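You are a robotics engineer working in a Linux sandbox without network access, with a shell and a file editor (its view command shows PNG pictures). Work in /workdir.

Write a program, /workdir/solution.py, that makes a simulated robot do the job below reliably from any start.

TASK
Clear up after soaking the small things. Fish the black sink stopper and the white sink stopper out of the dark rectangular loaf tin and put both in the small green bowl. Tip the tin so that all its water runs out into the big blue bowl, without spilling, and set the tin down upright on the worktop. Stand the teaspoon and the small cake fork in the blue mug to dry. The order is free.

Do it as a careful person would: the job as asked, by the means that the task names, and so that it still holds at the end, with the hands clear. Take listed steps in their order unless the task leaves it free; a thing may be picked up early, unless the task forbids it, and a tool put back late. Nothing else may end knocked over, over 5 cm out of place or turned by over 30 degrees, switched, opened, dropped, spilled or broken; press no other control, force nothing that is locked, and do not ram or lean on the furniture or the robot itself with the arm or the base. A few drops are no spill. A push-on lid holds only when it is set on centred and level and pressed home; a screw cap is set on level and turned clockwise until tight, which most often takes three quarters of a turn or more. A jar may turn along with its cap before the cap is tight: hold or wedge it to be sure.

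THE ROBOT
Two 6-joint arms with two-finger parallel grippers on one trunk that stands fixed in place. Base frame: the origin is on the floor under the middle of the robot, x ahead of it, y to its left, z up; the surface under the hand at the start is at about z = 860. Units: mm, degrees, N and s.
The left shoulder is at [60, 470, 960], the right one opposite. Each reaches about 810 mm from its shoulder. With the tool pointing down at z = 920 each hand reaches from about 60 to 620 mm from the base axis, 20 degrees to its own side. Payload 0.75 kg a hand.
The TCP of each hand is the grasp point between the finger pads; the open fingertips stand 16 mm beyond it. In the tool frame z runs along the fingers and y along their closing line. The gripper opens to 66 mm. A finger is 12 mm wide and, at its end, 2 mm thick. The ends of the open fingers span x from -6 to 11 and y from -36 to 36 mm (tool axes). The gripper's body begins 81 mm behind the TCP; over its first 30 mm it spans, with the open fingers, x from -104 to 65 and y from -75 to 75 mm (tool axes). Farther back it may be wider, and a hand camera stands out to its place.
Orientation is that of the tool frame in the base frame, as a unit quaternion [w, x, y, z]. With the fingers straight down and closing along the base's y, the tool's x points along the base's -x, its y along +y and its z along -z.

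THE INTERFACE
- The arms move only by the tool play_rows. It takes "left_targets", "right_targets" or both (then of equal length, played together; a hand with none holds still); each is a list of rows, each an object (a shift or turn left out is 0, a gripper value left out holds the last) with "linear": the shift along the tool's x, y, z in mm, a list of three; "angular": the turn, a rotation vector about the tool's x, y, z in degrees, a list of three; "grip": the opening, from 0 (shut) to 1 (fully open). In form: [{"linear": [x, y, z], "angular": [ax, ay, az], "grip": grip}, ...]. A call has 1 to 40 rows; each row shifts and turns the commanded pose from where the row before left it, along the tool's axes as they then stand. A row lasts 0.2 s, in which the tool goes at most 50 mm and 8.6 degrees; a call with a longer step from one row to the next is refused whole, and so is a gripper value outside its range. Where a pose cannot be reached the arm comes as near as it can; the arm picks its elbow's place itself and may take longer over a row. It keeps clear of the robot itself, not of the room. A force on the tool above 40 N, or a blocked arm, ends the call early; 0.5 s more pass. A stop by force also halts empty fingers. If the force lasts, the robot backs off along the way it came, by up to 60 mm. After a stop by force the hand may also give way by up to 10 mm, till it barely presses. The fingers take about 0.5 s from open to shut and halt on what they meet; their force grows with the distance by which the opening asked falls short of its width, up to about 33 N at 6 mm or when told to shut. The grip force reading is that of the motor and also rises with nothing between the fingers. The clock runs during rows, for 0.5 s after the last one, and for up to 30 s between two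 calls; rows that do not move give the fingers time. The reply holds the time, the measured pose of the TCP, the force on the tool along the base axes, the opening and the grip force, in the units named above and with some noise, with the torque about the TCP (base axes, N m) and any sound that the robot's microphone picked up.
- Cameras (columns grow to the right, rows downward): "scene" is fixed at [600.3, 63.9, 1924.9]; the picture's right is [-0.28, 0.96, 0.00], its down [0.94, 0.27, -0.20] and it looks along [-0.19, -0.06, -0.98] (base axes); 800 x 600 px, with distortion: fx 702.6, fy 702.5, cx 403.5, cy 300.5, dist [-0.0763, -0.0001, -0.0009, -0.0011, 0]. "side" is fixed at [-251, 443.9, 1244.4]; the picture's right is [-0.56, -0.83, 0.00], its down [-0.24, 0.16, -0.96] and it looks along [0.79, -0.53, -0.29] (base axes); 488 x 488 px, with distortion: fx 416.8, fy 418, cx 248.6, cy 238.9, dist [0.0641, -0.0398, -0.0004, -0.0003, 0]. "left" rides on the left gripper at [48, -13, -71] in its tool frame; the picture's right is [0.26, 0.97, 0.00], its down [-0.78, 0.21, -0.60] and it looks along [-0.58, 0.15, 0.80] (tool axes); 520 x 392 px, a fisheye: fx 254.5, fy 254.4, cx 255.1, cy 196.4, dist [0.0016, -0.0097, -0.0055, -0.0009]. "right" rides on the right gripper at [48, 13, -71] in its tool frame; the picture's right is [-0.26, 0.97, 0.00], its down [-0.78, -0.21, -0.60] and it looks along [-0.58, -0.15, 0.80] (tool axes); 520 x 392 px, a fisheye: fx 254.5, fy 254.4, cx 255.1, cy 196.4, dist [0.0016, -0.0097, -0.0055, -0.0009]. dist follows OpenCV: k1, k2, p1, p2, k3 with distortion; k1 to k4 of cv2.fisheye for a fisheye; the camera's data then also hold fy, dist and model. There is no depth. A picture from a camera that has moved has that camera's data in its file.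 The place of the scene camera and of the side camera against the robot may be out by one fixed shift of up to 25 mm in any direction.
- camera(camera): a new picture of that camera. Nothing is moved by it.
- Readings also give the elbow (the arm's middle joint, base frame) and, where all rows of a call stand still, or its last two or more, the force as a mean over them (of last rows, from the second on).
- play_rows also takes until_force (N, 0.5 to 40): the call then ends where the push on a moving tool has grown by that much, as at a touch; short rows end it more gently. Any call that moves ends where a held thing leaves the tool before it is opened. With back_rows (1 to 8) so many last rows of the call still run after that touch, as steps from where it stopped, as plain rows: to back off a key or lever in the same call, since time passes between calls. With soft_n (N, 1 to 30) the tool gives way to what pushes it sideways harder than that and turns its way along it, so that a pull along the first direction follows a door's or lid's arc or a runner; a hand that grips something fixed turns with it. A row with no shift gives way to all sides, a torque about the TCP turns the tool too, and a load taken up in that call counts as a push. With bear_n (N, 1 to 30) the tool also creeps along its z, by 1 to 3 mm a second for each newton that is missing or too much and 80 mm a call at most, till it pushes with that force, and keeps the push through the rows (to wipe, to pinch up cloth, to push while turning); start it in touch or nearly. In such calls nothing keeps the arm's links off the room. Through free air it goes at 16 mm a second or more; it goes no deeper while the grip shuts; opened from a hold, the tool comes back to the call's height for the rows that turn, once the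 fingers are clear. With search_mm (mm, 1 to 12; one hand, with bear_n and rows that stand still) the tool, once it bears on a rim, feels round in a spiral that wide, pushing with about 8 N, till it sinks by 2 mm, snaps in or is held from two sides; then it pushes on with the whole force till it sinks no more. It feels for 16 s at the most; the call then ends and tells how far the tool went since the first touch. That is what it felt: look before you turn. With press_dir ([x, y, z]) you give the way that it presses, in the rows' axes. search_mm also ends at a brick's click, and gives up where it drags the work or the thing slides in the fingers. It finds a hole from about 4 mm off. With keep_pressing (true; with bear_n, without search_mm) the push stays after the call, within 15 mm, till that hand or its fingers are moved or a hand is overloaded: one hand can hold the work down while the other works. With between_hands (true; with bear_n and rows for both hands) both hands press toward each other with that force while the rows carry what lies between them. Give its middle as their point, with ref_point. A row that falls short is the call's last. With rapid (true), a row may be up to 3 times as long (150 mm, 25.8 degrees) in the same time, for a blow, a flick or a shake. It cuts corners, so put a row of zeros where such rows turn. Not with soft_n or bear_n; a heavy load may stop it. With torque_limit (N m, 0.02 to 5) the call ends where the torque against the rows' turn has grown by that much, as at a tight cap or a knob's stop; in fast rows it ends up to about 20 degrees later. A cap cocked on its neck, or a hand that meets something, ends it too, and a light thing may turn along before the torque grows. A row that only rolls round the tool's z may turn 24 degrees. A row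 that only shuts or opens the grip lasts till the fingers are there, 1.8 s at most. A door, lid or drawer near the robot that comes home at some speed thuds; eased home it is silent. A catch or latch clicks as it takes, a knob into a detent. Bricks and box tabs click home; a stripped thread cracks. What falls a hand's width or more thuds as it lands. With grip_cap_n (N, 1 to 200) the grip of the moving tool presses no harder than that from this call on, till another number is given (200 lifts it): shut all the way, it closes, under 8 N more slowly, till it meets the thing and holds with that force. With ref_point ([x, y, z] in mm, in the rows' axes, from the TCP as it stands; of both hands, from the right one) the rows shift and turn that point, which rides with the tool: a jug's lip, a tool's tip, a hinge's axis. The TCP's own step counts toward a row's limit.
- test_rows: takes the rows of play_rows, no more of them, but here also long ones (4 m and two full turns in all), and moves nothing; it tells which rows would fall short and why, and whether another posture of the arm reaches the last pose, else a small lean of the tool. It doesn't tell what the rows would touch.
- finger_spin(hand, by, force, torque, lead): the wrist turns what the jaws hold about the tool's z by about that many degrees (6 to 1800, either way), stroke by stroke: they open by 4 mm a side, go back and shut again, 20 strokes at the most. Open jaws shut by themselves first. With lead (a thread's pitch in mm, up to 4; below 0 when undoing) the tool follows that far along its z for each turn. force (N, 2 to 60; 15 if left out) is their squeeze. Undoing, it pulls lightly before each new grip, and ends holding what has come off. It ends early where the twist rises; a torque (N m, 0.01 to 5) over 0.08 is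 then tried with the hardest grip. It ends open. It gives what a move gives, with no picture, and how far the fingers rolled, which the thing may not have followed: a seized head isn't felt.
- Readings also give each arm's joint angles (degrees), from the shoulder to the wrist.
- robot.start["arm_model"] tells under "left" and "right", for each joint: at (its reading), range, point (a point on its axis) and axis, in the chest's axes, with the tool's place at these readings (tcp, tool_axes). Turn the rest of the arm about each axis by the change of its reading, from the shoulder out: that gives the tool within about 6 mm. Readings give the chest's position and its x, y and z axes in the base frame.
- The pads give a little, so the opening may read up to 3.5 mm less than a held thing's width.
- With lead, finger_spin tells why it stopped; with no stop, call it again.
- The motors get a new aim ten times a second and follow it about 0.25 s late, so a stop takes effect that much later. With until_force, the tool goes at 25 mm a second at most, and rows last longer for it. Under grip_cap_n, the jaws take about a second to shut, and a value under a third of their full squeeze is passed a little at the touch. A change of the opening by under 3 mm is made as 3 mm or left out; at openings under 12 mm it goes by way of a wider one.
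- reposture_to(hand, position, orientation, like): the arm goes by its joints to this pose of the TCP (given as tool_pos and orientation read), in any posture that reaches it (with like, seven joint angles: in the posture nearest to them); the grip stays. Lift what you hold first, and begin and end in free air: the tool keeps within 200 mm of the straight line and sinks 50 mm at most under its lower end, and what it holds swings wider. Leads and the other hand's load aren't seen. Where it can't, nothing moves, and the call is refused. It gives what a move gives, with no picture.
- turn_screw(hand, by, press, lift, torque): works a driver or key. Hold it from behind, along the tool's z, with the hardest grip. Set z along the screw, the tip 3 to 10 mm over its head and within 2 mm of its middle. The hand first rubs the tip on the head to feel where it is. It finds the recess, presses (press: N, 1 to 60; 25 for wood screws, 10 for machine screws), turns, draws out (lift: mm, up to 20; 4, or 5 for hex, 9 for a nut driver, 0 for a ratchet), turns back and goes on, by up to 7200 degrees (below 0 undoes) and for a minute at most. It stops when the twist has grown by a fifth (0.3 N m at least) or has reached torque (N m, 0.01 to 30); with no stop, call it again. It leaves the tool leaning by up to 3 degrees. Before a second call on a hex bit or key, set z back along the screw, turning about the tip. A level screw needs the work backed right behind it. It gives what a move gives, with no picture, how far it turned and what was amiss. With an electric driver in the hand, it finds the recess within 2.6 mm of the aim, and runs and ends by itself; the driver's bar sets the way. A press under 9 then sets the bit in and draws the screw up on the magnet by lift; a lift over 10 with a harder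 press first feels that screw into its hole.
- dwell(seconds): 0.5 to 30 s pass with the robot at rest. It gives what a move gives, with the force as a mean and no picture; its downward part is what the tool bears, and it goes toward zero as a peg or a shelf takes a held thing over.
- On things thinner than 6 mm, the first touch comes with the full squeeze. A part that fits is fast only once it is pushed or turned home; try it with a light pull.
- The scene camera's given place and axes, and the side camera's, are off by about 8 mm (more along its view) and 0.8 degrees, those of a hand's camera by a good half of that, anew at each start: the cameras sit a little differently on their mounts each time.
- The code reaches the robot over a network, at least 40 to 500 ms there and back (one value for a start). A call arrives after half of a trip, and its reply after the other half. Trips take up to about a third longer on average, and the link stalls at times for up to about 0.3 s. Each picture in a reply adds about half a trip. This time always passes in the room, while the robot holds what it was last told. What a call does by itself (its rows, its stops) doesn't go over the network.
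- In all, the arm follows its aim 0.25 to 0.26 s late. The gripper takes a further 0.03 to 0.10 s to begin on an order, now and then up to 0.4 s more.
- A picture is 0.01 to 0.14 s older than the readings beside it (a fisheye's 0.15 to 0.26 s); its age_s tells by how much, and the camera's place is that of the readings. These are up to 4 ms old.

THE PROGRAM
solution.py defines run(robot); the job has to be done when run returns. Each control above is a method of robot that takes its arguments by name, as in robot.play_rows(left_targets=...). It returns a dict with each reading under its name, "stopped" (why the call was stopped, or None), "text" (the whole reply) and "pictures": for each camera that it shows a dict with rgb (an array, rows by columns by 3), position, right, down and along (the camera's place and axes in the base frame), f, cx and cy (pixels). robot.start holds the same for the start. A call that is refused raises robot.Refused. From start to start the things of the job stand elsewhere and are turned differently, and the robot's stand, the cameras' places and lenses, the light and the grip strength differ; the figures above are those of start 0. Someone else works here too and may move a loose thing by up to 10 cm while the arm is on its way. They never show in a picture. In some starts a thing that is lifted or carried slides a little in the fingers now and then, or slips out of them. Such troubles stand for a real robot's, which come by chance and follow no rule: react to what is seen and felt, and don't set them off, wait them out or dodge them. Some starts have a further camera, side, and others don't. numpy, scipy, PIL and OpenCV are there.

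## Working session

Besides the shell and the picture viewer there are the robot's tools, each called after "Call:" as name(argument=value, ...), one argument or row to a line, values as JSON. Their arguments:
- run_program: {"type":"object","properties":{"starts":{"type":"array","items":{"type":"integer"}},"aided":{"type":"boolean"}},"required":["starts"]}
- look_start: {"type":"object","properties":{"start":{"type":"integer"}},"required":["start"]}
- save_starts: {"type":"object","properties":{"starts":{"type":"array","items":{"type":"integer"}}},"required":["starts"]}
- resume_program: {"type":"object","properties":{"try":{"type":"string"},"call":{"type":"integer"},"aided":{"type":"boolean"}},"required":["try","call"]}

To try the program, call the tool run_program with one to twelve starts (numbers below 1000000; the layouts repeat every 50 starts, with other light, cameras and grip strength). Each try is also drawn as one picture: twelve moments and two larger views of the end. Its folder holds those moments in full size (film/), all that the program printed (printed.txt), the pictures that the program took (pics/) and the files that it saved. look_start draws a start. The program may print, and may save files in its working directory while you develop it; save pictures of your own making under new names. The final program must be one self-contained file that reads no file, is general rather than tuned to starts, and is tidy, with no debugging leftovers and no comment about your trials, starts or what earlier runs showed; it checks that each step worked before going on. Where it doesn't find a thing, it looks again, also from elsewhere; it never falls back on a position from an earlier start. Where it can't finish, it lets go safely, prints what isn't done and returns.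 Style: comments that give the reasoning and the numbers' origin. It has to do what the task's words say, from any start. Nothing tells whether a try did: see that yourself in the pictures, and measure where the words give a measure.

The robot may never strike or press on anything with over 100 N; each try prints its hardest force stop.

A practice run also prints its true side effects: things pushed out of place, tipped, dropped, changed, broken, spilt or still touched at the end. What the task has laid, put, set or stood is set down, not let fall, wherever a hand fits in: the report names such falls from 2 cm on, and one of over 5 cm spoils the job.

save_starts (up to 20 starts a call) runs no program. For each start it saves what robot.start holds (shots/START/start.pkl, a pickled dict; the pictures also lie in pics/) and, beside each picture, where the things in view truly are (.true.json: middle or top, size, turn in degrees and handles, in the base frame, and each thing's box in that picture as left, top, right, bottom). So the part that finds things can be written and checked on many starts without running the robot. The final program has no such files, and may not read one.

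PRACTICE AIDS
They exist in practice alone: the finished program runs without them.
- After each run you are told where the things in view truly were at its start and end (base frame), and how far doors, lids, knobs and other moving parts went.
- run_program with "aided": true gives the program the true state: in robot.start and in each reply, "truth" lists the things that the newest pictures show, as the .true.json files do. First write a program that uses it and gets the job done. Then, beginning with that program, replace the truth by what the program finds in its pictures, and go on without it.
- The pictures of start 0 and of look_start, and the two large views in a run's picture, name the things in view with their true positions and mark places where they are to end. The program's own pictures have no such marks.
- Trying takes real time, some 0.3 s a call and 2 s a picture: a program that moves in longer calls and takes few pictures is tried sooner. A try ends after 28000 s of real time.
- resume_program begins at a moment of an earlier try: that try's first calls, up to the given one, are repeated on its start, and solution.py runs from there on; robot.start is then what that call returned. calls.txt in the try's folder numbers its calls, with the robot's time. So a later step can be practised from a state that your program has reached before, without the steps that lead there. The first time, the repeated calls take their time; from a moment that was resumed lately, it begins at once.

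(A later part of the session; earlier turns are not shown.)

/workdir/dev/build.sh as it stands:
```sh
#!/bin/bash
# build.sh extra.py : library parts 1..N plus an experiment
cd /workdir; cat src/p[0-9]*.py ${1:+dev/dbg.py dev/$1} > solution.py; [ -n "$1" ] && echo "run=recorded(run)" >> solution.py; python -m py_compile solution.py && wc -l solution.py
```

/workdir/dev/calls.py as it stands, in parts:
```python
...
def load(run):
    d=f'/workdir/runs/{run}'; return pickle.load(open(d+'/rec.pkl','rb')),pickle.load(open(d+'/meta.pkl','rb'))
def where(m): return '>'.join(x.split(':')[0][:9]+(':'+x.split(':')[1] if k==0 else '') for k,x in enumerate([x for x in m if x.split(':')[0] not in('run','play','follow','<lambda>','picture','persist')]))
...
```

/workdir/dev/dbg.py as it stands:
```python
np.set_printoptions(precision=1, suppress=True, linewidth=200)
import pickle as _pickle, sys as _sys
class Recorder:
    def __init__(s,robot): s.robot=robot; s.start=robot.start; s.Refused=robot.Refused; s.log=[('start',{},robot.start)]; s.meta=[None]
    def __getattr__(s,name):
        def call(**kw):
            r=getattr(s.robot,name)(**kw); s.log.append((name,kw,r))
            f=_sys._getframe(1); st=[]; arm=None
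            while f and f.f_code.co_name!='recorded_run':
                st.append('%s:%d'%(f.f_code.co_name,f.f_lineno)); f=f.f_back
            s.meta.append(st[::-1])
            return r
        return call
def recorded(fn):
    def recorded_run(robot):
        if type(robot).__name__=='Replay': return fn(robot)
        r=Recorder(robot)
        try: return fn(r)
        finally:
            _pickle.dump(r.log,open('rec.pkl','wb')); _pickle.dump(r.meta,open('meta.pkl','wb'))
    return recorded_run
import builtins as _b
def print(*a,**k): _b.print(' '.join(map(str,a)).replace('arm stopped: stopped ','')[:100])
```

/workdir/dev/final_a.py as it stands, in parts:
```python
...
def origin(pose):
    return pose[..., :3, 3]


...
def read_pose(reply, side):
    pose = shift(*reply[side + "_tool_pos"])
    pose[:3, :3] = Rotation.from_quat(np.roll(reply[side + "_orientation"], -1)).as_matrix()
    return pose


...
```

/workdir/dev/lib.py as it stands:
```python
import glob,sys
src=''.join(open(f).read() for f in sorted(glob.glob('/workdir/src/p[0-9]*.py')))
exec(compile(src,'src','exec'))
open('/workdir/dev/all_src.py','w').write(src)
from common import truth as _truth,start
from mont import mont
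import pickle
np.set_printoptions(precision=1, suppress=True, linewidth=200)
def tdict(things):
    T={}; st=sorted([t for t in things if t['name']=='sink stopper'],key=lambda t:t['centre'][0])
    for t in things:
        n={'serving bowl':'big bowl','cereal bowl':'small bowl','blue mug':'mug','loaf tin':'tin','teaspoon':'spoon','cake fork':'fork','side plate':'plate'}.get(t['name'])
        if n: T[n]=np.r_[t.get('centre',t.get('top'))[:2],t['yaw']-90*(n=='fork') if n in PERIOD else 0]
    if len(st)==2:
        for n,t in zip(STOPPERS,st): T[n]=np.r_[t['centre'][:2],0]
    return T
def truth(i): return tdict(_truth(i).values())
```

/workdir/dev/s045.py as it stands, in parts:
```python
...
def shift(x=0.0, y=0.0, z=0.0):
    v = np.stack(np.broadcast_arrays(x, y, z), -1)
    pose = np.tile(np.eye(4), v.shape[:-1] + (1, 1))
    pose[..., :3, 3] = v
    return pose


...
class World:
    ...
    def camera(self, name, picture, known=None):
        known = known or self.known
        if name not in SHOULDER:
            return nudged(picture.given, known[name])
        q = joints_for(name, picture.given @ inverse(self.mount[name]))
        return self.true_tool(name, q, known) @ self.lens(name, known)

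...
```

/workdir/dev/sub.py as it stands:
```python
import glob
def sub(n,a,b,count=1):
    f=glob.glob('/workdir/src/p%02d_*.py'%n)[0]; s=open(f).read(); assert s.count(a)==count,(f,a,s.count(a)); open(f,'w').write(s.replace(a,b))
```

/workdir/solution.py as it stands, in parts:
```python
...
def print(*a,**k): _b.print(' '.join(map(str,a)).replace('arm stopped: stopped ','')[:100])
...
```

Call:
run_program(
  starts=[200,202,204,208,214,218],
  aided=true,
)

```text
start 200: the program ran to its end; ended at 368 s after 145 calls; force stops 0; side effects: none; picture: runs/045_start200/film.png
truly, at the start (base frame, mm): sink stopper middle [480.0, 330.0, 877.0], turned -90.0 degrees; cereal bowl middle [364.0, 133.0, 894.0], turned 78.0 degrees; sink stopper middle [580.0, 330.0, 877.0], turned -90.0 degrees; loaf tin middle [530.0, 330.0, 895.0], turned 0.0 degrees; serving bowl middle [595.0, 120.0, 910.0], turned -90.0 degrees; dark worktop top [660.0, 100.0, 860.0], turned -90.0 degrees; teaspoon middle [420.0, -183.0, 867.0], turned -72.0 degrees; blue mug top [550.0, -60.0, 867.0], turned 0.0 degrees; cake fork middle [490.0, -289.0, 863.0], turned 0.0 degrees; tumbler middle [430.0, -650.0, 906.0], turned -90.0 degrees
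truly, at the end (base frame, mm): sink stopper middle [480.0, 330.0, 877.0], turned -90.0 degrees; cereal bowl middle [364.0, 133.0, 894.0], turned 78.0 degrees; sink stopper middle [580.0, 330.0, 877.0], turned -90.0 degrees; loaf tin middle [530.0, 330.0, 895.0], turned 0.0 degrees; serving bowl middle [595.0, 120.0, 910.0], turned -90.0 degrees; dark worktop top [660.0, 100.0, 860.0], turned -90.0 degrees; teaspoon middle [394.0, -67.0, 867.0], turned 119.0 degrees; blue mug top [550.0, -60.0, 867.0], turned 0.0 degrees; cake fork middle [484.0, -288.0, 863.0], turned 6.0 degrees; tumbler middle [430.0, -650.0, 906.0], turned -90.0 degrees; kitchen scale middle [610.0, -630.0, 869.0], turned -90.0 degrees
truly, parts that move: kitchen scale tare button slides from 0 (shut) to 2 (open) mm: -0 at the start, -0 to -0 on the way, -0 at the end; kettle switch turns from 0 (shut) to 14 (open) degrees: 0 at the start, 0 to 0 on the way, 0 at the end; kettle lid turns from 0 (shut) to 82 (open) degrees: -0 at the start, -0 to -0 on the way, -0 at the end; right base cupboard door turns from 0 (shut) to 108 (open) degrees: 0 at the start, 0 to 0 on the way, 0 at the end
spoon: the fingers didn't get hold of the spoon
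spoon held at 1.5
spoon: it has slipped out of the right hand
spoon: it isn't seen in the mug
spoon: the fingers didn't get hold of the spoon
spoon: the fingers didn't get hold of the spoon
fork: the fingers didn't get hold of the fork
fork: the fingers didn't get hold of the fork
fork: the fingers didn't get hold of the fork
fork: the fingers didn't get hold of the fork
done []

start 202: the program ran to its end; ended at 303 s after 136 calls; force stops 0; side effects: none; picture: runs/045_start202/film.png
truly, at the start (base frame, mm): sink stopper middle [480.0, 280.0, 877.0], turned -90.0 degrees; cereal bowl middle [360.0, 89.0, 894.0], turned -94.0 degrees; sink stopper middle [580.0, 280.0, 877.0], turned -90.0 degrees; loaf tin middle [530.0, 280.0, 895.0], turned 0.0 degrees; serving bowl middle [595.0, 70.0, 910.0], turned -90.0 degrees; dark worktop top [660.0, 50.0, 860.0], turned -90.0 degrees; teaspoon middle [390.0, -276.0, 867.0], turned 128.0 degrees; blue mug top [550.0, -110.0, 867.0], turned 0.0 degrees; cake fork middle [490.0, -339.0, 863.0], turned 0.0 degrees; tumbler middle [430.0, -700.0, 906.0], turned -90.0 degrees; kitchen scale tare button middle [524.0, -735.0, 879.0], slid to -0.0 (shut 0.0, open 2.0)
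truly, at the end (base frame, mm): sink stopper middle [480.0, 280.0, 877.0], turned -90.0 degrees; cereal bowl middle [360.0, 89.0, 894.0], turned -94.0 degrees; sink stopper middle [580.0, 280.0, 877.0], turned -90.0 degrees; loaf tin middle [530.0, 280.0, 895.0], turned 0.0 degrees; serving bowl middle [595.0, 70.0, 910.0], turned -90.0 degrees; dark worktop top [660.0, 50.0, 860.0], turned -90.0 degrees; teaspoon middle [386.0, -278.0, 867.0], turned 129.0 degrees; blue mug top [550.0, -110.0, 867.0], turned 0.0 degrees; cake fork middle [495.0, -419.0, 863.0], turned -4.0 degrees; tumbler middle [430.0, -700.0, 906.0], turned -90.0 degrees; kitchen scale tare button middle [524.0, -735.0, 879.0], slid to -0.0 (shut 0.0, open 2.0)
truly, parts that move: kitchen scale tare button slides from 0 (shut) to 2 (open) mm: -0 at the start, -0 to -0 on the way, -0 at the end; toaster browning dial turns from 0 (shut) to 250 (open) degrees: 100 at the start, 100 to 100 on the way, 100 at the end; kettle switch turns from 0 (shut) to 14 (open) degrees: 0 at the start, 0 to 0 on the way, 0 at the end; top drawer slides from 0 (shut) to 595 (open) mm: 0 at the start, 0 to 0 on the way, 0 at the end
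spoon: the fingers didn't get hold of the spoon
spoon: the fingers didn't get hold of the spoon
spoon: the fingers didn't get hold of the spoon
spoon: the fingers didn't get hold of the spoon
fork: the fork isn't where it was
fork: the fingers didn't get hold of the fork
fork: the fingers didn't get hold of the fork
fork: the fingers didn't get hold of the fork
done []

start 204: the program ran to its end; ended at 297 s after 141 calls; force stops 0; side effects: none; picture: runs/045_start204/film.png
truly, at the start (base frame, mm): sink stopper middle [430.0, 180.0, 877.0], turned -90.0 degrees; cereal bowl middle [313.0, -1.0, 894.0], turned -100.0 degrees; sink stopper middle [530.0, 180.0, 877.0], turned -90.0 degrees; loaf tin middle [480.0, 180.0, 895.0], turned 0.0 degrees; serving bowl middle [545.0, -30.0, 910.0], turned -90.0 degrees; dark worktop top [610.0, -50.0, 860.0], turned -90.0 degrees; teaspoon middle [328.0, -270.0, 867.0], turned 118.0 degrees; blue mug top [500.0, -210.0, 867.0], turned 0.0 degrees; cake fork middle [440.0, -439.0, 863.0], turned 0.0 degrees; mug middle [518.0, -210.0, 907.0], turned 0.0 degrees; toaster browning dial middle [612.0, 550.0, 898.0], turned to 100.0 degrees (shut 0.0, open 250.0)
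truly, at the end (base frame, mm): sink stopper middle [430.0, 180.0, 877.0], turned -90.0 degrees; cereal bowl middle [313.0, -1.0, 894.0], turned -100.0 degrees; sink stopper middle [530.0, 180.0, 877.0], turned -90.0 degrees; loaf tin middle [480.0, 180.0, 895.0], turned 0.0 degrees; serving bowl middle [545.0, -30.0, 910.0], turned -90.0 degrees; dark worktop top [610.0, -50.0, 860.0], turned -90.0 degrees; teaspoon middle [334.0, -267.0, 867.0], turned 125.0 degrees; blue mug top [500.0, -210.0, 867.0], turned 0.0 degrees; cake fork middle [432.0, -438.0, 863.0], turned 5.0 degrees; tumbler middle [380.0, -800.0, 906.0], turned -90.0 degrees; toaster browning dial middle [612.0, 550.0, 898.0], turned to 100.0 degrees (shut 0.0, open 250.0); kitchen scale tare button middle [474.0, -835.0, 879.0], slid to -0.0 (shut 0.0, open 2.0)
truly, parts that move: toaster browning dial turns from 0 (shut) to 250 (open) degrees: 100 at the start, 100 to 100 on the way, 100 at the end; toaster lever slides from 0 (shut) to 76 (open) mm: -0 at the start, -0 to -0 on the way, -0 at the end; toaster cancel button slides from 0 (shut) to 2 (open) mm: -0 at the start, -0 to -0 on the way, -0 at the end; kitchen scale tare button slides from 0 (shut) to 2 (open) mm: -0 at the start, -0 to -0 on the way, -0 at the end; kettle switch turns from 0 (shut) to 14 (open) degrees: 0 at the start, 0 to 0 on the way, 0 at the end; right base cupboard door turns from 0 (shut) to 108 (open) degrees: 0 at the start, 0 to 0 on the way, 0 at the end; kettle lid turns from 0 (shut) to 82 (open) degrees: -0 at the start, -0 to -0 on the way, -0 at the end
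spoon: the fingers didn't get hold of the spoon
spoon: the fingers didn't get hold of the spoon
spoon: the fingers didn't get hold of the spoon
spoon: the fingers didn't get hold of the spoon
fork: the fingers didn't get hold of the fork
fork: the fingers didn't get hold of the fork
fork: the fingers didn't get hold of the fork
fork: the fingers didn't get hold of the fork
done []

start 208: the program ran to its end; ended at 256 s after 113 calls; force stops 0; side effects: none; picture: runs/045_start208/film.png
truly, at the start (base frame, mm): sink stopper middle [480.0, 330.0, 877.0], turned -90.0 degrees; cereal bowl middle [400.0, 120.0, 894.0], turned -90.0 degrees; sink stopper middle [580.0, 330.0, 877.0], turned -90.0 degrees; loaf tin middle [530.0, 330.0, 895.0], turned 0.0 degrees; serving bowl middle [595.0, 120.0, 910.0], turned -90.0 degrees; dark worktop top [660.0, 100.0, 860.0], turned -90.0 degrees; teaspoon middle [392.0, -119.0, 867.0], turned -141.0 degrees; blue mug top [550.0, -60.0, 867.0], turned 0.0 degrees; cake fork middle [490.0, -289.0, 863.0], turned 0.0 degrees; tumbler middle [430.0, -650.0, 906.0], turned -90.0 degrees; kitchen scale tare button middle [524.0, -685.0, 879.0], slid to -0.0 (shut 0.0, open 2.0)
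truly, at the end (base frame, mm): sink stopper middle [480.0, 330.0, 877.0], turned -90.0 degrees; cereal bowl middle [400.0, 120.0, 894.0], turned -90.0 degrees; sink stopper middle [580.0, 330.0, 877.0], turned -90.0 degrees; loaf tin middle [530.0, 330.0, 895.0], turned 0.0 degrees; serving bowl middle [595.0, 120.0, 910.0], turned -90.0 degrees; dark worktop top [660.0, 100.0, 860.0], turned -90.0 degrees; teaspoon middle [544.0, -46.0, 928.0], turned -126.0 degrees; blue mug top [545.0, -62.0, 867.0], turned 5.0 degrees; cake fork middle [504.0, -290.0, 863.0], turned -15.0 degrees; tumbler middle [430.0, -650.0, 906.0], turned -90.0 degrees; kitchen scale tare button middle [524.0, -685.0, 879.0], slid to -0.0 (shut 0.0, open 2.0)
truly, parts that move: kitchen scale tare button slides from 0 (shut) to 2 (open) mm: -0 at the start, -0 to -0 on the way, -0 at the end; kettle switch turns from 0 (shut) to 14 (open) degrees: 0 at the start, 0 to 0 on the way, 0 at the end; right base cupboard door turns from 0 (shut) to 108 (open) degrees: 0 at the start, 0 to 0 on the way, 0 at the end; kettle lid turns from 0 (shut) to 82 (open) degrees: -0 at the start, -0 to -0 on the way, -0 at the end; top drawer slides from 0 (shut) to 595 (open) mm: 0 at the start, 0 to 0 on the way, 0 at the end
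spoon held at 1.2
fork: the fingers didn't get hold of the fork
fork: the fingers didn't get hold of the fork
fork: the fingers didn't get hold of the fork
fork: the fingers didn't get hold of the fork
done ['spoon']

start 214: the program ran to its end; ended at 356 s after 141 calls; force stops 0; side effects: none; picture: runs/045_start214/film.png
truly, at the start (base frame, mm): sink stopper middle [530.0, 280.0, 877.0], turned -90.0 degrees; cereal bowl middle [450.0, 70.0, 894.0], turned -90.0 degrees; sink stopper middle [630.0, 280.0, 877.0], turned -90.0 degrees; loaf tin middle [580.0, 280.0, 895.0], turned 0.0 degrees; serving bowl middle [645.0, 70.0, 910.0], turned -90.0 degrees; dark worktop top [710.0, 50.0, 860.0], turned -90.0 degrees; teaspoon middle [409.0, -182.0, 867.0], turned 107.0 degrees; blue mug top [600.0, -110.0, 867.0], turned 0.0 degrees; cake fork middle [540.0, -339.0, 863.0], turned 0.0 degrees; tumbler middle [480.0, -700.0, 906.0], turned -90.0 degrees
truly, at the end (base frame, mm): sink stopper middle [530.0, 280.0, 877.0], turned -90.0 degrees; cereal bowl middle [450.0, 70.0, 894.0], turned -90.0 degrees; sink stopper middle [630.0, 280.0, 877.0], turned -90.0 degrees; loaf tin middle [580.0, 280.0, 895.0], turned 0.0 degrees; serving bowl middle [645.0, 70.0, 910.0], turned -90.0 degrees; dark worktop top [710.0, 50.0, 860.0], turned -90.0 degrees; teaspoon middle [421.0, -174.0, 867.0], turned 116.0 degrees; blue mug top [600.0, -110.0, 867.0], turned 0.0 degrees; cake fork middle [532.0, -340.0, 863.0], turned 9.0 degrees; tumbler middle [480.0, -700.0, 906.0], turned -90.0 degrees
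truly, parts that move: kitchen scale tare button slides from 0 (shut) to 2 (open) mm: -0 at the start, -0 to -0 on the way, -0 at the end; kettle switch turns from 0 (shut) to 14 (open) degrees: 0 at the start, 0 to 0 on the way, 0 at the end; right base cupboard door turns from 0 (shut) to 108 (open) degrees: 0 at the start, 0 to 0 on the way, 0 at the end; top drawer slides from 0 (shut) to 595 (open) mm: 0 at the start, 0 to 0 on the way, 0 at the end
spoon: the fingers didn't get hold of the spoon
spoon: the fingers didn't get hold of the spoon
spoon: the fingers didn't get hold of the spoon
spoon: the fingers didn't get hold of the spoon
fork: the fingers didn't get hold of the fork
fork: the fingers didn't get hold of the fork
fork: the fingers didn't get hold of the fork
fork: the fingers didn't get hold of the fork
done []

start 218: the program ran to its end; ended at 297 s after 143 calls; force stops 0; side effects: none; picture: runs/045_start218/film.png
truly, at the start (base frame, mm): sink stopper middle [430.0, 330.0, 877.0], turned -90.0 degrees; cereal bowl middle [312.0, 120.0, 894.0], turned -112.0 degrees; sink stopper middle [530.0, 330.0, 877.0], turned -90.0 degrees; loaf tin middle [480.0, 330.0, 895.0], turned 0.0 degrees; serving bowl middle [545.0, 120.0, 910.0], turned -90.0 degrees; dark worktop top [610.0, 100.0, 860.0], turned -90.0 degrees; teaspoon middle [327.0, -124.0, 867.0], turned -112.0 degrees; blue mug top [500.0, -60.0, 867.0], turned 0.0 degrees; cake fork middle [440.0, -289.0, 863.0], turned 0.0 degrees; tumbler middle [380.0, -650.0, 906.0], turned -90.0 degrees; kitchen scale middle [560.0, -630.0, 869.0], turned -90.0 degrees
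truly, at the end (base frame, mm): sink stopper middle [430.0, 330.0, 877.0], turned -90.0 degrees; cereal bowl middle [312.0, 120.0, 894.0], turned -112.0 degrees; sink stopper middle [530.0, 330.0, 877.0], turned -90.0 degrees; loaf tin middle [480.0, 330.0, 895.0], turned 0.0 degrees; serving bowl middle [545.0, 120.0, 910.0], turned -90.0 degrees; dark worktop top [610.0, 100.0, 860.0], turned -90.0 degrees; teaspoon middle [367.0, -138.0, 867.0], turned -108.0 degrees; blue mug top [500.0, -60.0, 867.0], turned 0.0 degrees; cake fork middle [444.0, -289.0, 863.0], turned -6.0 degrees; tumbler middle [380.0, -650.0, 906.0], turned -90.0 degrees; kitchen scale tare button middle [474.0, -685.0, 879.0], slid to -0.0 (shut 0.0, open 2.0); kitchen scale middle [560.0, -630.0, 869.0], turned -90.0 degrees
truly, parts that move: toaster browning dial turns from 0 (shut) to 250 (open) degrees: 100 at the start, 100 to 100 on the way, 100 at the end; kitchen scale tare button slides from 0 (shut) to 2 (open) mm: -0 at the start, -0 to -0 on the way, -0 at the end; kettle switch turns from 0 (shut) to 14 (open) degrees: 0 at the start, 0 to 0 on the way, 0 at the end; right base cupboard door turns from 0 (shut) to 108 (open) degrees: 0 at the start, 0 to 0 on the way, 0 at the end; top drawer slides from 0 (shut) to 595 (open) mm: 0 at the start, 0 to 0 on the way, 0 at the end; kettle lid turns from 0 (shut) to 82 (open) degrees: -0 at the start, -0 to -0 on the way, -0 at the end
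spoon: the fingers didn't get hold of the spoon
spoon: the fingers didn't get hold of the spoon
spoon: the fingers didn't get hold of the spoon
spoon: the fingers didn't get hold of the spoon
fork: the fingers didn't get hold of the fork
fork: the fingers didn't get hold of the fork
fork: the fingers didn't get hold of the fork
fork: the fingers didn't get hold of the fork
done []
```

```bash
cd /workdir/dev && cp final_a.py ../solution.py && python3 - <<'EOF'
from calls import *
for run,a,b in (('045_start208',36,64),('035_start69',172,190),('036_start72',46,64)):
    L,M=load(run); print(run)
    for i in range(a,b):
        n,k,r=L[i]
        if n!='play_rows': continue
        s='left' if 'left_targets' in k else 'right'; R=read_pose(r,s)
        T={t['name']:t for t in r.get('truth') or []}
        j=next((j for j in range(i,min(i+3,len(L))) if L[j][0]=='camera' and L[j][1]['camera']=='scene'),None)
        if j: T.update({t['name']:t for t in L[j][2].get('truth') or []})
        sp=T.get('teaspoon'); m=T.get('mug') or T.get('blue mug')
        print(i,where(M[i])[-22:],'w',r[s+'_grip_width'],np.round(origin(R)),'z',np.round(R[:3,2],2),sp and (sp['centre'],sp['handles'],sp['yaw'],sp['tilt'],sp['foot_top_z'][0]),m and (m.get('centre') or m.get('top'),m.get('tilt')))
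EOF
```

```text
045_start208
38 t>bring>close_in>glide w 1.2 [ 553.  -83. 1099.] z [0.2 1.  0.1] ([541.0, -69.0, 1044.0], [[545.0, -65.0, 1063.0]], -135.0, 97, 973.0) ([568.0, -60.0, 907.0], 0)
41 t>bring>close_in>glide w 1.2 [ 554.  -84. 1066.] z [0.2 1.  0.1] ([540.0, -69.0, 1011.0], [[544.0, -66.0, 1029.0]], -137.0, 97, 939.0) ([566.0, -60.0, 908.0], 0)
44 t>bring>close_in>glide w 1.2 [ 553.  -84. 1032.] z [0.2 1.  0.1] ([538.0, -69.0, 977.0], [[541.0, -66.0, 995.0]], -138.0, 98, 905.0) ([563.0, -60.0, 908.0], 0)
47 t>bring>close_in>glide w 1.2 [553. -79. 996.] z [0.2 1.  0.1] ([537.0, -65.0, 941.0], [[540.0, -61.0, 959.0]], -138.0, 98, 869.0) ([563.0, -60.0, 907.0], 0)
50 >stand_cut>let_go>grip w 26.4 [552. -79. 995.] z [0.2 1.  0.1] ([544.0, -46.0, 928.0], [[550.0, -38.0, 945.0]], -126.0, 99, 861.0) ([563.0, -60.0, 907.0], 0)
51 thdraw>park>rise>glide w 26.4 [ 552.  -76. 1094.] z [0.2 1.  0.1] ([544.0, -46.0, 928.0], [[550.0, -38.0, 945.0]], -126.0, 99, 861.0) ([563.0, -60.0, 907.0], 0)
52 44>withdraw>park>swing w 66.1 [ 248. -554. 1148.] z [-0.   0.1 -1. ] ([544.0, -46.0, 928.0], [[550.0, -38.0, 945.0]], -126.0, 99, 861.0) ([545.0, -62.0, 867.0], None)
55 tand_cut>size_up>swing w 66.1 [ 485. -273. 1043.] z [ 0.1  0.  -1. ] ([544.0, -46.0, 928.0], [[550.0, -38.0, 945.0]], -126.0, 99, 861.0) ([563.0, -60.0, 907.0], 0)
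57 and_cut>close_in>glide w 26.1 [ 488. -258.  970.] z [ 0.2  0.  -1. ] ([544.0, -46.0, 928.0], [[550.0, -38.0, 945.0]], -126.0, 99, 861.0) ([563.0, -60.0, 907.0], 0)
59 and_cut>close_in>glide w 26.1 [ 486. -256.  922.] z [ 0.2  0.  -1. ] ([544.0, -46.0, 928.0], [[550.0, -38.0, 945.0]], -126.0, 99, 861.0) ([563.0, -60.0, 907.0], 0)
61 and_cut>close_in>glide w 26.1 [ 488. -256.  888.] z [ 0.2  0.  -1. ] ([544.0, -46.0, 928.0], [[550.0, -38.0, 945.0]], -126.0, 99, 861.0) ([563.0, -60.0, 907.0], 0)
63 nd_cut>touch_dow>glide w 26.4 [ 487. -256.  877.] z [ 0.2  0.  -1. ] ([544.0, -46.0, 928.0], [[550.0, -38.0, 945.0]], -126.0, 99, 861.0) ([563.0, -60.0, 907.0], 0)
035_start69
172 and_cut>take_hold>grip w 7.3 [348. -92. 875.] z [ 0.1 -0.1 -1. ] ([340.0, -130.0, 867.0], [[342.0, -110.0, 867.0]], -97.0, 12, 857.0) ([568.0, -60.0, 907.0], 0)
173 d_cut>bring>rise>glide w 7.3 [ 348.  -94. 1042.] z [ 0.  -0.1 -1. ] ([338.0, -133.0, 1035.0], [[340.0, -113.0, 1034.0]], -97.0, 13, 1023.0) ([568.0, -60.0, 907.0], 0)
174 >stand_cut>bring>swing w 1.3 [ 538.  -50. 1129.] z [ 1.   0.2 -0.2] ([541.0, -59.0, 1080.0], [[547.0, -61.0, 1098.0]], 153.0, 101, 1009.0) ([568.0, -60.0, 907.0], 0)
175 >stand_cut>bring>swing w 1.3 [ 539.  -50. 1130.] z [ 1.   0.2 -0.2] ([542.0, -60.0, 1081.0], [[548.0, -62.0, 1099.0]], 156.0, 100, 1010.0) ([568.0, -60.0, 907.0], 0)
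178 t>bring>close_in>glide w 1.3 [ 538.  -50. 1099.] z [ 1.   0.2 -0.2] ([543.0, -61.0, 1049.0], [[548.0, -63.0, 1068.0]], 154.0, 100, 978.0) ([568.0, -60.0, 907.0], 0)
181 t>bring>close_in>glide w 1.3 [ 538.  -44. 1027.] z [ 1.   0.2 -0.2] ([543.0, -59.0, 977.0], [[549.0, -61.0, 996.0]], 157.0, 99, 906.0) ([568.0, -60.0, 907.0], 0)
184 t>bring>close_in>glide w 1.3 [545. -39. 984.] z [ 1.   0.2 -0.2] ([550.0, -55.0, 934.0], [[556.0, -57.0, 953.0]], 160.0, 98, 863.0) ([568.0, -60.0, 907.0], 0)
187 >stand_cut>let_go>grip w 26.3 [545. -38. 984.] z [ 1.   0.2 -0.2] ([565.0, -56.0, 928.0], [[575.0, -58.0, 945.0]], 167.0, 100, 861.0) ([568.0, -60.0, 907.0], 0)
188 thdraw>park>rise>glide w 26.3 [ 550.  -41. 1099.] z [ 1.   0.2 -0.2] ([565.0, -56.0, 928.0], [[575.0, -58.0, 945.0]], 167.0, 100, 861.0) ([568.0, -60.0, 907.0], 0)
189 75>withdraw>park>swing w 66.0 [ 247. -573. 1148.] z [-0.1 -0.1 -1. ] ([565.0, -56.0, 928.0], [[575.0, -58.0, 945.0]], 167.0, 100, 861.0) ([550.0, -60.0, 867.0], None)
036_start72
46 st>stand_cut>touch_dow w 25.9 [ 496. -110.  878.] z [ 0.3  0.1 -1. ] ([456.0, -113.0, 867.0], [[475.0, -112.0, 867.0]], -177.0, 13, 857.0) ([618.0, -10.0, 907.0], 0)
47 and_cut>take_hold>grip w 6.8 [ 496. -111.  879.] z [ 0.3  0.1 -1. ] ([456.0, -114.0, 868.0], [[476.0, -114.0, 867.0]], -179.0, 21, 856.0) ([618.0, -10.0, 907.0], 0)
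48 d_cut>bring>rise>glide w 1.3 [ 471. -135. 1035.] z [ 0.2  0.  -1. ] ([431.0, -137.0, 1028.0], [[451.0, -139.0, 1026.0]], 175.0, 85, 1003.0) ([618.0, -10.0, 907.0], 0)
49 >stand_cut>bring>swing w 1.3 [ 580.  -30. 1117.] z [0.9 0.3 0.1] ([583.0, -19.0, 1082.0], [[586.0, -21.0, 1101.0]], 150.0, 99, 1010.0) ([618.0, -10.0, 907.0], 0)
52 t>bring>close_in>glide w 1.3 [ 578.  -30. 1080.] z [0.9 0.3 0.1] ([581.0, -17.0, 1045.0], [[585.0, -19.0, 1064.0]], 150.0, 99, 973.0) ([618.0, -10.0, 907.0], 0)
55 t>bring>close_in>glide w 1.3 [ 580.  -32. 1014.] z [0.9 0.3 0.1] ([584.0, -18.0, 978.0], [[587.0, -20.0, 997.0]], 144.0, 100, 907.0) ([614.0, -8.0, 908.0], 0)
58 t>bring>close_in>glide w 1.3 [584. -26. 974.] z [0.9 0.3 0.1] ([587.0, -11.0, 938.0], [[590.0, -14.0, 957.0]], 147.0, 100, 867.0) ([614.0, -8.0, 907.0], 0)
61 >stand_cut>let_go>grip w 26.2 [584. -26. 974.] z [0.9 0.3 0.1] ([609.0, -19.0, 928.0], [[619.0, -24.0, 944.0]], 155.0, 112, 861.0) ([614.0, -8.0, 907.0], 0)
62 thdraw>park>rise>glide w 26.2 [ 585.  -19. 1085.] z [0.9 0.3 0.1] ([609.0, -19.0, 928.0], [[619.0, -24.0, 944.0]], 155.0, 112, 861.0) ([614.0, -8.0, 907.0], 0)
63 97>withdraw>park>swing w 66.0 [ 259. -559. 1146.] z [ 0.  0. -1.] ([609.0, -19.0, 928.0], [[619.0, -24.0, 944.0]], 155.0, 112, 861.0) ([596.0, -10.0, 867.0], None)
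```

```bash
cd /workdir && cat > solution.py <<'EOF'
def run(robot):
    def go(down, ahead, label):
        n = max(2, int(max(abs(down), abs(ahead)) / 8))
        r = robot.play_rows(right_targets=[{"linear": [down / n, 0, ahead / n]}] * n + [{}])
        T = {t["name"]: t for t in robot.camera(camera="scene")["truth"]}
        m, s = T.get("mug"), T.get("teaspoon")
        print(label, r["right_tool_pos"], r["stopped"], m and (m["centre"], m["tilt"]), s and (s["centre"], s["foot_top_z"][0]))
    go(0, 12, "shifted")
    go(35, 0, "at 65")
    go(30, 0, "at 35")
    go(35, 7, "at 0")
    go(-100, -19, "back up")
    go(35, 0, "unshifted at 65")
    go(-35, 0, "back up")
EOF
```

```text
(no output)
```

Call:
resume_program(
  try="042_start8712",
  call=162,
  aided=true,
)

```text
start 8712: the program ran to its end; ended at 393 s after 14 calls; force stops 0; side effects: stirring spoon is still touched; picture: runs/046_start8712/film.png
truly, at the start (base frame, mm): sink stopper middle [480.0, 330.0, 877.0], turned -90.0 degrees; cereal bowl middle [364.0, 107.0, 894.0], turned -84.0 degrees; sink stopper middle [580.0, 330.0, 877.0], turned -90.0 degrees; loaf tin middle [530.0, 330.0, 895.0], turned 0.0 degrees; serving bowl middle [595.0, 120.0, 910.0], turned -90.0 degrees; dark worktop top [660.0, 100.0, 860.0], turned -90.0 degrees; teaspoon middle [465.0, -91.0, 867.0], turned -77.0 degrees; blue mug top [550.0, -60.0, 867.0], turned 0.0 degrees; cake fork middle [490.0, -289.0, 863.0], turned 0.0 degrees; tumbler middle [430.0, -650.0, 906.0], turned -90.0 degrees; kitchen scale tare button middle [524.0, -685.0, 879.0], slid to -0.0 (shut 0.0, open 2.0); kitchen scale middle [610.0, -630.0, 869.0], turned -90.0 degrees
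truly, at the end (base frame, mm): sink stopper middle [376.0, 120.0, 884.0], turned -155.0 degrees; cereal bowl middle [364.0, 107.0, 894.0], turned -84.0 degrees; sink stopper middle [347.0, 92.0, 890.0], turned 174.0 degrees; loaf tin middle [532.0, 346.0, 895.0], turned 0.0 degrees; serving bowl middle [595.0, 120.0, 910.0], turned -90.0 degrees; dark worktop top [660.0, 100.0, 860.0], turned -90.0 degrees; teaspoon middle [534.0, -66.0, 1014.0], turned -126.0 degrees; blue mug top [547.0, -61.0, 867.0], turned -1.0 degrees; cake fork middle [490.0, -289.0, 863.0], turned 0.0 degrees; mug middle [564.0, -62.0, 907.0], turned -1.0 degrees; slice of bread middle [664.0, -211.0, 873.0]; side plate middle [665.0, -210.0, 870.0], turned -90.0 degrees; kettle switch middle [802.0, -138.0, 898.0], turned to 0.0 degrees (shut 0.0, open 14.0); kettle lid middle [876.0, -56.0, 1075.0], turned to -0.0 degrees (shut 0.0, open 82.0); kettle middle [885.0, -83.0, 974.0], turned -70.0 degrees; kettle base middle [874.0, -53.0, 871.0], turned -70.0 degrees
truly, parts that move: kitchen scale tare button slides from 0 (shut) to 2 (open) mm: -0 at the start, -0 to -0 on the way, -0 at the end; kettle switch turns from 0 (shut) to 14 (open) degrees: 0 at the start, 0 to 0 on the way, 0 at the end; kettle lid turns from 0 (shut) to 82 (open) degrees: -0 at the start, -0 to -0 on the way, -0 at the end
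shifted [551.9, -90.0, 1071.9] None ([568.0, -60.0, 907.0], 0) ([541.0, -66.0, 1039.0], 968.0)
at 65 [554.3, -87.8, 1041.0] None ([568.0, -60.0, 907.0], 0) ([543.0, -63.0, 1007.0], 936.0)
at 35 [555.6, -88.5, 1011.3] None ([568.0, -60.0, 907.0], 0) ([545.0, -62.0, 977.0], 905.0)
at 0 [562.9, -90.4, 971.1] None ([568.0, -60.0, 907.0], 0) ([552.0, -64.0, 936.0], 865.0)
back up [544.1, -88.2, 1048.1] None ([565.0, -62.0, 907.0], 0) ([534.0, -65.0, 1015.0], 944.0)
unshifted at 65 [543.3, -87.5, 1040.7] None ([565.0, -62.0, 907.0], 0) ([534.0, -63.0, 1007.0], 935.0)
back up [543.2, -88.5, 1046.9] None ([564.0, -62.0, 907.0], 0) ([534.0, -66.0, 1013.0], 942.0)
```

```bash
cd /workdir && cp dev/final_a.py solution.py
```

```text
(no output)
```

```bash
cd /workdir && cat > solution.py <<'EOF'
def run(robot):
    def go(down, ahead, label):
        n = max(2, int(max(abs(down), abs(ahead)) / 8))
        r = robot.play_rows(right_targets=[{"linear": [down / n, 0, ahead / n]}] * n + [{}])
        T = {t["name"]: t for t in robot.camera(camera="scene")["truth"]}
        m, s = T.get("mug"), T.get("teaspoon")
        print(label, r["right_tool_pos"], r["stopped"], m and (m["centre"], m["tilt"]), s and (s["centre"], s["foot_top_z"][0]))
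    go(35, 0, "unshifted at 65")
    go(30, 0, "unshifted at 35")
EOF
```

```text
(no output)
```

Call:
resume_program(
  try="042_start8712",
  call=162,
  aided=true,
)

```text
start 8712: the program ran to its end; ended at 380 s after 4 calls; force stops 0; side effects: stirring spoon is still touched; stirring spoon does not stay where it was left; picture: runs/047_start8712/film.png
truly, at the start (base frame, mm): sink stopper middle [480.0, 330.0, 877.0], turned -90.0 degrees; cereal bowl middle [364.0, 107.0, 894.0], turned -84.0 degrees; sink stopper middle [580.0, 330.0, 877.0], turned -90.0 degrees; loaf tin middle [530.0, 330.0, 895.0], turned 0.0 degrees; serving bowl middle [595.0, 120.0, 910.0], turned -90.0 degrees; dark worktop top [660.0, 100.0, 860.0], turned -90.0 degrees; teaspoon middle [465.0, -91.0, 867.0], turned -77.0 degrees; blue mug top [550.0, -60.0, 867.0], turned 0.0 degrees; cake fork middle [490.0, -289.0, 863.0], turned 0.0 degrees; tumbler middle [430.0, -650.0, 906.0], turned -90.0 degrees; kitchen scale tare button middle [524.0, -685.0, 879.0], slid to -0.0 (shut 0.0, open 2.0); kitchen scale middle [610.0, -630.0, 869.0], turned -90.0 degrees
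truly, at the end (base frame, mm): sink stopper middle [376.0, 120.0, 884.0], turned -155.0 degrees; cereal bowl middle [364.0, 107.0, 894.0], turned -84.0 degrees; sink stopper middle [347.0, 92.0, 890.0], turned 174.0 degrees; loaf tin middle [532.0, 346.0, 895.0], turned 0.0 degrees; serving bowl middle [595.0, 120.0, 910.0], turned -90.0 degrees; dark worktop top [660.0, 100.0, 860.0], turned -90.0 degrees; teaspoon middle [534.0, -60.0, 978.0], turned -135.0 degrees; blue mug top [547.0, -60.0, 867.0], turned 1.0 degrees; cake fork middle [490.0, -289.0, 863.0], turned 0.0 degrees; mug middle [564.0, -60.0, 907.0], turned 1.0 degrees; slice of bread middle [664.0, -211.0, 873.0]; side plate middle [665.0, -210.0, 870.0], turned -90.0 degrees; kettle switch middle [802.0, -138.0, 898.0], turned to 0.0 degrees (shut 0.0, open 14.0); kettle lid middle [876.0, -56.0, 1075.0], turned to -0.0 degrees (shut 0.0, open 82.0); kettle middle [885.0, -83.0, 974.0], turned -70.0 degrees; kettle base middle [874.0, -53.0, 871.0], turned -70.0 degrees
truly, parts that move: kitchen scale tare button slides from 0 (shut) to 2 (open) mm: -0 at the start, -0 to -0 on the way, -0 at the end; kettle switch turns from 0 (shut) to 14 (open) degrees: 0 at the start, 0 to 0 on the way, 0 at the end; kettle lid turns from 0 (shut) to 82 (open) degrees: -0 at the start, -0 to -0 on the way, -0 at the end
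unshifted at 65 [543.7, -87.2, 1042.8] None ([564.0, -60.0, 907.0], 0) ([534.0, -62.0, 1009.0], 938.0)
unshifted at 35 [544.2, -86.3, 1013.0] None ([564.0, -60.0, 907.0], 0) ([534.0, -60.0, 979.0], 907.0)
```

```bash
cd /workdir/dev && ./build.sh && diff final_a.py ../solution.py; awk 'length>104' ../solution.py | wc -l
```

```text
1583 solution.py
1135c1135
<             release = plan().best(f"reach into the {vessel}")
---
>             opening, release = arm.opening, plan().best(f"reach into the {vessel}")
1139c1139,1140
<                 if self.look(arm, vessel) < PLAN_SLACK:
---
>                 # Fingers that have shut further hold the load another way, which takes a new plan.
>                 if self.look(arm, vessel) < PLAN_SLACK and arm.opening > opening - 3:
1399,1400c1400,1403
<     # piece is let go a little higher, since it comes to rest on the head of the first.
<     tip = shift(12, 0, MUG_FLOOR + (13 if second else 7))
---
>     # piece is let go a little higher, since it comes to rest on the head of the first. One that has
>     # rolled onto its edge on the way reaches about half its head's width nearer to the hand.
>     rolled = arm.opening < HANDLE_WIDTHS[0]
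>     tip = shift(0 if rolled else 12, 0, MUG_FLOOR + (13 if second else 7))
1509,1510c1512,1515
<     # in the grip by up to 28 degrees, it then still finds the mouth, which is 70 mm wide.
<     lookout.bring(arm, "mug", lambda: plan_cutlery_release(arm, grip, second), [140, 100, 35], short=7)
---
>     # in the grip by up to 28 degrees, it then still finds the mouth, which is 70 mm wide. It passes
>     # the rim at a height of 80. Should it land on it, the look at 65 shows that before the mug topples.
>     heights = [140, 100, 65, 35]
>     lookout.bring(arm, "mug", lambda: plan_cutlery_release(arm, grip, second), heights, short=7)
0
```

```bash
cd /workdir/runs/042_start8712/pics && for n in 185 188 191 221 224 227 230; do python3 -c "
import json; j=json.load(open('${n}_right.json')); print($n, j['position'], j['along'])"; done; cd /workdir && cp solution.py dev/final_b.py && cat > solution.py <<'EOF'
def run(robot):
    s = robot.start
    print(s["right_grip_width"], s["right_tool_pos"], s["right_orientation"], s["right_contact_force"])
    for t in robot.camera(camera="scene")["truth"]:
        if t["name"] in ("teaspoon", "mug"):
            print({k: v for k, v in t.items() if k not in ("box", "size")})
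EOF
```

```text
185 [473.9, -69.2, 1064.6] [0.7694, -0.2245, 0.598]
188 [473.9, -68.9, 1026.1] [0.767, -0.2219, 0.6022]
191 [473.1, -71.8, 961.7] [0.762, -0.2293, 0.6055]
221 [471.0, -66.9, 1077.8] [0.8661, -0.2161, 0.4508]
224 [471.0, -66.0, 1039.1] [0.8659, -0.2141, 0.452]
227 [471.2, -68.5, 973.7] [0.8572, -0.2311, 0.4603]
230 [476.7, -69.6, 941.3] [0.8573, -0.2267, 0.4622]
```

Call:
resume_program(
  try="042_start8712",
  call=165,
  aided=true,
)

```text
start 8712: the program ran to its end; ended at 380 s after 1 calls; force stops 0; side effects: blue mug was pushed out of place; stirring spoon is still touched; stirring spoon does not stay where it was left; picture: runs/048_start8712/film.png
truly, at the start (base frame, mm): sink stopper middle [480.0, 330.0, 877.0], turned -90.0 degrees; cereal bowl middle [364.0, 107.0, 894.0], turned -84.0 degrees; sink stopper middle [580.0, 330.0, 877.0], turned -90.0 degrees; loaf tin middle [530.0, 330.0, 895.0], turned 0.0 degrees; serving bowl middle [595.0, 120.0, 910.0], turned -90.0 degrees; dark worktop top [660.0, 100.0, 860.0], turned -90.0 degrees; teaspoon middle [465.0, -91.0, 867.0], turned -77.0 degrees; blue mug top [550.0, -60.0, 867.0], turned 0.0 degrees; cake fork middle [490.0, -289.0, 863.0], turned 0.0 degrees; tumbler middle [430.0, -650.0, 906.0], turned -90.0 degrees; kitchen scale tare button middle [524.0, -685.0, 879.0], slid to -0.0 (shut 0.0, open 2.0); kitchen scale middle [610.0, -630.0, 869.0], turned -90.0 degrees
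truly, at the end (base frame, mm): sink stopper middle [376.0, 120.0, 884.0], turned -155.0 degrees; cereal bowl middle [364.0, 107.0, 894.0], turned -84.0 degrees; sink stopper middle [347.0, 92.0, 890.0], turned 174.0 degrees; loaf tin middle [532.0, 346.0, 895.0], turned 0.0 degrees; serving bowl middle [595.0, 120.0, 910.0], turned -90.0 degrees; dark worktop top [660.0, 100.0, 860.0], turned -90.0 degrees; teaspoon middle [524.0, -66.0, 981.0], turned -155.0 degrees; blue mug top [546.0, -61.0, 877.0], turned -1.0 degrees; cake fork middle [490.0, -289.0, 863.0], turned 0.0 degrees; mug middle [549.0, -64.0, 921.0], turned -1.0 degrees; slice of bread middle [664.0, -211.0, 873.0]; side plate middle [665.0, -210.0, 870.0], turned -90.0 degrees; kettle switch middle [802.0, -138.0, 898.0], turned to 0.0 degrees (shut 0.0, open 14.0); kettle lid middle [876.0, -56.0, 1075.0], turned to -0.0 degrees (shut 0.0, open 82.0); kettle middle [885.0, -83.0, 974.0], turned -70.0 degrees; kettle base middle [874.0, -53.0, 871.0], turned -70.0 degrees
truly, parts that move: kitchen scale tare button slides from 0 (shut) to 2 (open) mm: -0 at the start, -0 to -0 on the way, -0 at the end; kettle switch turns from 0 (shut) to 14 (open) degrees: 0 at the start, 0 to 0 on the way, 0 at the end; kettle lid turns from 0 (shut) to 82 (open) degrees: -0 at the start, -0 to -0 on the way, -0 at the end
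1.3 [540.9, -92.1, 1012.8] [0.719, 0.035, 0.693, -0.033] [-1.0, -5.1, 5.9]
{'name': 'teaspoon', 'centre': [524.0, -66.0, 981.0], 'yaw': -155.0, 'tilt': 100, 'foot_top_z': [910.0, 1052.0], 'handles': [[531.0, -63.0, 999.0]]}
{'name': 'mug', 'centre': [549.0, -64.0, 921.0], 'yaw': -1.0, 'tilt': 20, 'foot_top_z': [855.0, 988.0], 'handles': [[597.0, -65.0, 947.0]]}
```

```bash
cd /workdir && cp dev/final_b.py solution.py
```

```text
(no output)
```

```bash
cd /workdir/dev && python3 - <<'EOF'
from sub import sub
sub(9, "    # rolled onto its edge on the way reaches about half its head's width nearer to the hand.\n",
       "    # rolled onto its edge on the way needs 16 mm more room, for half its head's width and its bend.\n")
sub(9, "shift(0 if rolled else 12, 0,", "shift(12 - 16 * rolled, 0,")
EOF
./build.sh && cp ../solution.py final_b.py && cd /workdir && cat > solution.py <<'EOF'
def run(robot):
    def go(down, aside, ahead, label):
        n = max(2, int(max(abs(down), abs(ahead)) / 8))
        r = robot.play_rows(right_targets=[{"linear": [down / n, aside / n, ahead / n]}] * n + [{}])
        T = {t["name"]: t for t in robot.camera(camera="scene")["truth"]}
        m, s = T.get("mug"), T.get("teaspoon")
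        print(label, r["right_tool_pos"], r["stopped"], m and (m["centre"], m["tilt"]), s and (s["centre"], s["foot_top_z"][0]))
    go(0, -6, 13, "shifted")
    go(35, 0, 0, "at 65")
    go(30, 0, 0, "at 35")
    go(30, 0, 7, "at 0")
EOF
```

```text
1583 solution.py
```

Call:
resume_program(
  try="042_start8712",
  call=162,
  aided=true,
)

```text
start 8712: the program ran to its end; ended at 384 s after 8 calls; force stops 0; side effects: stirring spoon is still touched; picture: runs/049_start8712/film.png
truly, at the start (base frame, mm): sink stopper middle [480.0, 330.0, 877.0], turned -90.0 degrees; cereal bowl middle [364.0, 107.0, 894.0], turned -84.0 degrees; sink stopper middle [580.0, 330.0, 877.0], turned -90.0 degrees; loaf tin middle [530.0, 330.0, 895.0], turned 0.0 degrees; serving bowl middle [595.0, 120.0, 910.0], turned -90.0 degrees; dark worktop top [660.0, 100.0, 860.0], turned -90.0 degrees; teaspoon middle [465.0, -91.0, 867.0], turned -77.0 degrees; blue mug top [550.0, -60.0, 867.0], turned 0.0 degrees; cake fork middle [490.0, -289.0, 863.0], turned 0.0 degrees; tumbler middle [430.0, -650.0, 906.0], turned -90.0 degrees; kitchen scale tare button middle [524.0, -685.0, 879.0], slid to -0.0 (shut 0.0, open 2.0); kitchen scale middle [610.0, -630.0, 869.0], turned -90.0 degrees
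truly, at the end (base frame, mm): sink stopper middle [376.0, 120.0, 884.0], turned -155.0 degrees; cereal bowl middle [364.0, 107.0, 894.0], turned -84.0 degrees; sink stopper middle [347.0, 92.0, 890.0], turned 174.0 degrees; loaf tin middle [532.0, 346.0, 895.0], turned 0.0 degrees; serving bowl middle [595.0, 120.0, 910.0], turned -90.0 degrees; dark worktop top [660.0, 100.0, 860.0], turned -90.0 degrees; teaspoon middle [552.0, -69.0, 941.0], turned -138.0 degrees; blue mug top [550.0, -60.0, 867.0], turned 0.0 degrees; cake fork middle [490.0, -289.0, 863.0], turned 0.0 degrees; mug middle [568.0, -60.0, 907.0], turned 0.0 degrees; slice of bread middle [664.0, -211.0, 873.0]; side plate middle [665.0, -210.0, 870.0], turned -90.0 degrees; kettle switch middle [802.0, -138.0, 898.0], turned to 0.0 degrees (shut 0.0, open 14.0); kettle middle [885.0, -83.0, 974.0], turned -70.0 degrees; kettle lid middle [876.0, -56.0, 1075.0], turned to -0.0 degrees (shut 0.0, open 82.0); kettle base middle [874.0, -53.0, 871.0], turned -70.0 degrees
truly, parts that move: kitchen scale tare button slides from 0 (shut) to 2 (open) mm: -0 at the start, -0 to -0 on the way, -0 at the end; kettle switch turns from 0 (shut) to 14 (open) degrees: 0 at the start, 0 to 0 on the way, 0 at the end; kettle lid turns from 0 (shut) to 82 (open) degrees: -0 at the start, -0 to -0 on the way, -0 at the end
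shifted [552.4, -95.8, 1072.8] None ([568.0, -60.0, 907.0], 0) ([542.0, -72.0, 1040.0], 969.0)
at 65 [554.8, -93.7, 1042.0] None ([568.0, -60.0, 907.0], 0) ([544.0, -69.0, 1008.0], 937.0)
at 35 [556.1, -94.6, 1011.8] None ([568.0, -60.0, 907.0], 0) ([545.0, -68.0, 977.0], 906.0)
at 0 [563.0, -95.4, 976.3] None ([568.0, -60.0, 907.0], 0) ([552.0, -69.0, 941.0], 870.0)
```

```bash
cd /workdir && cp dev/final_b.py solution.py && md5sum solution.py && awk 'length>104' solution.py | wc -l && grep -c -E "Recorder|pickle|open\(|truth" solution.py
```

```text
88c14829011ec2c6626aa006c1258df8  solution.py
0
0
```

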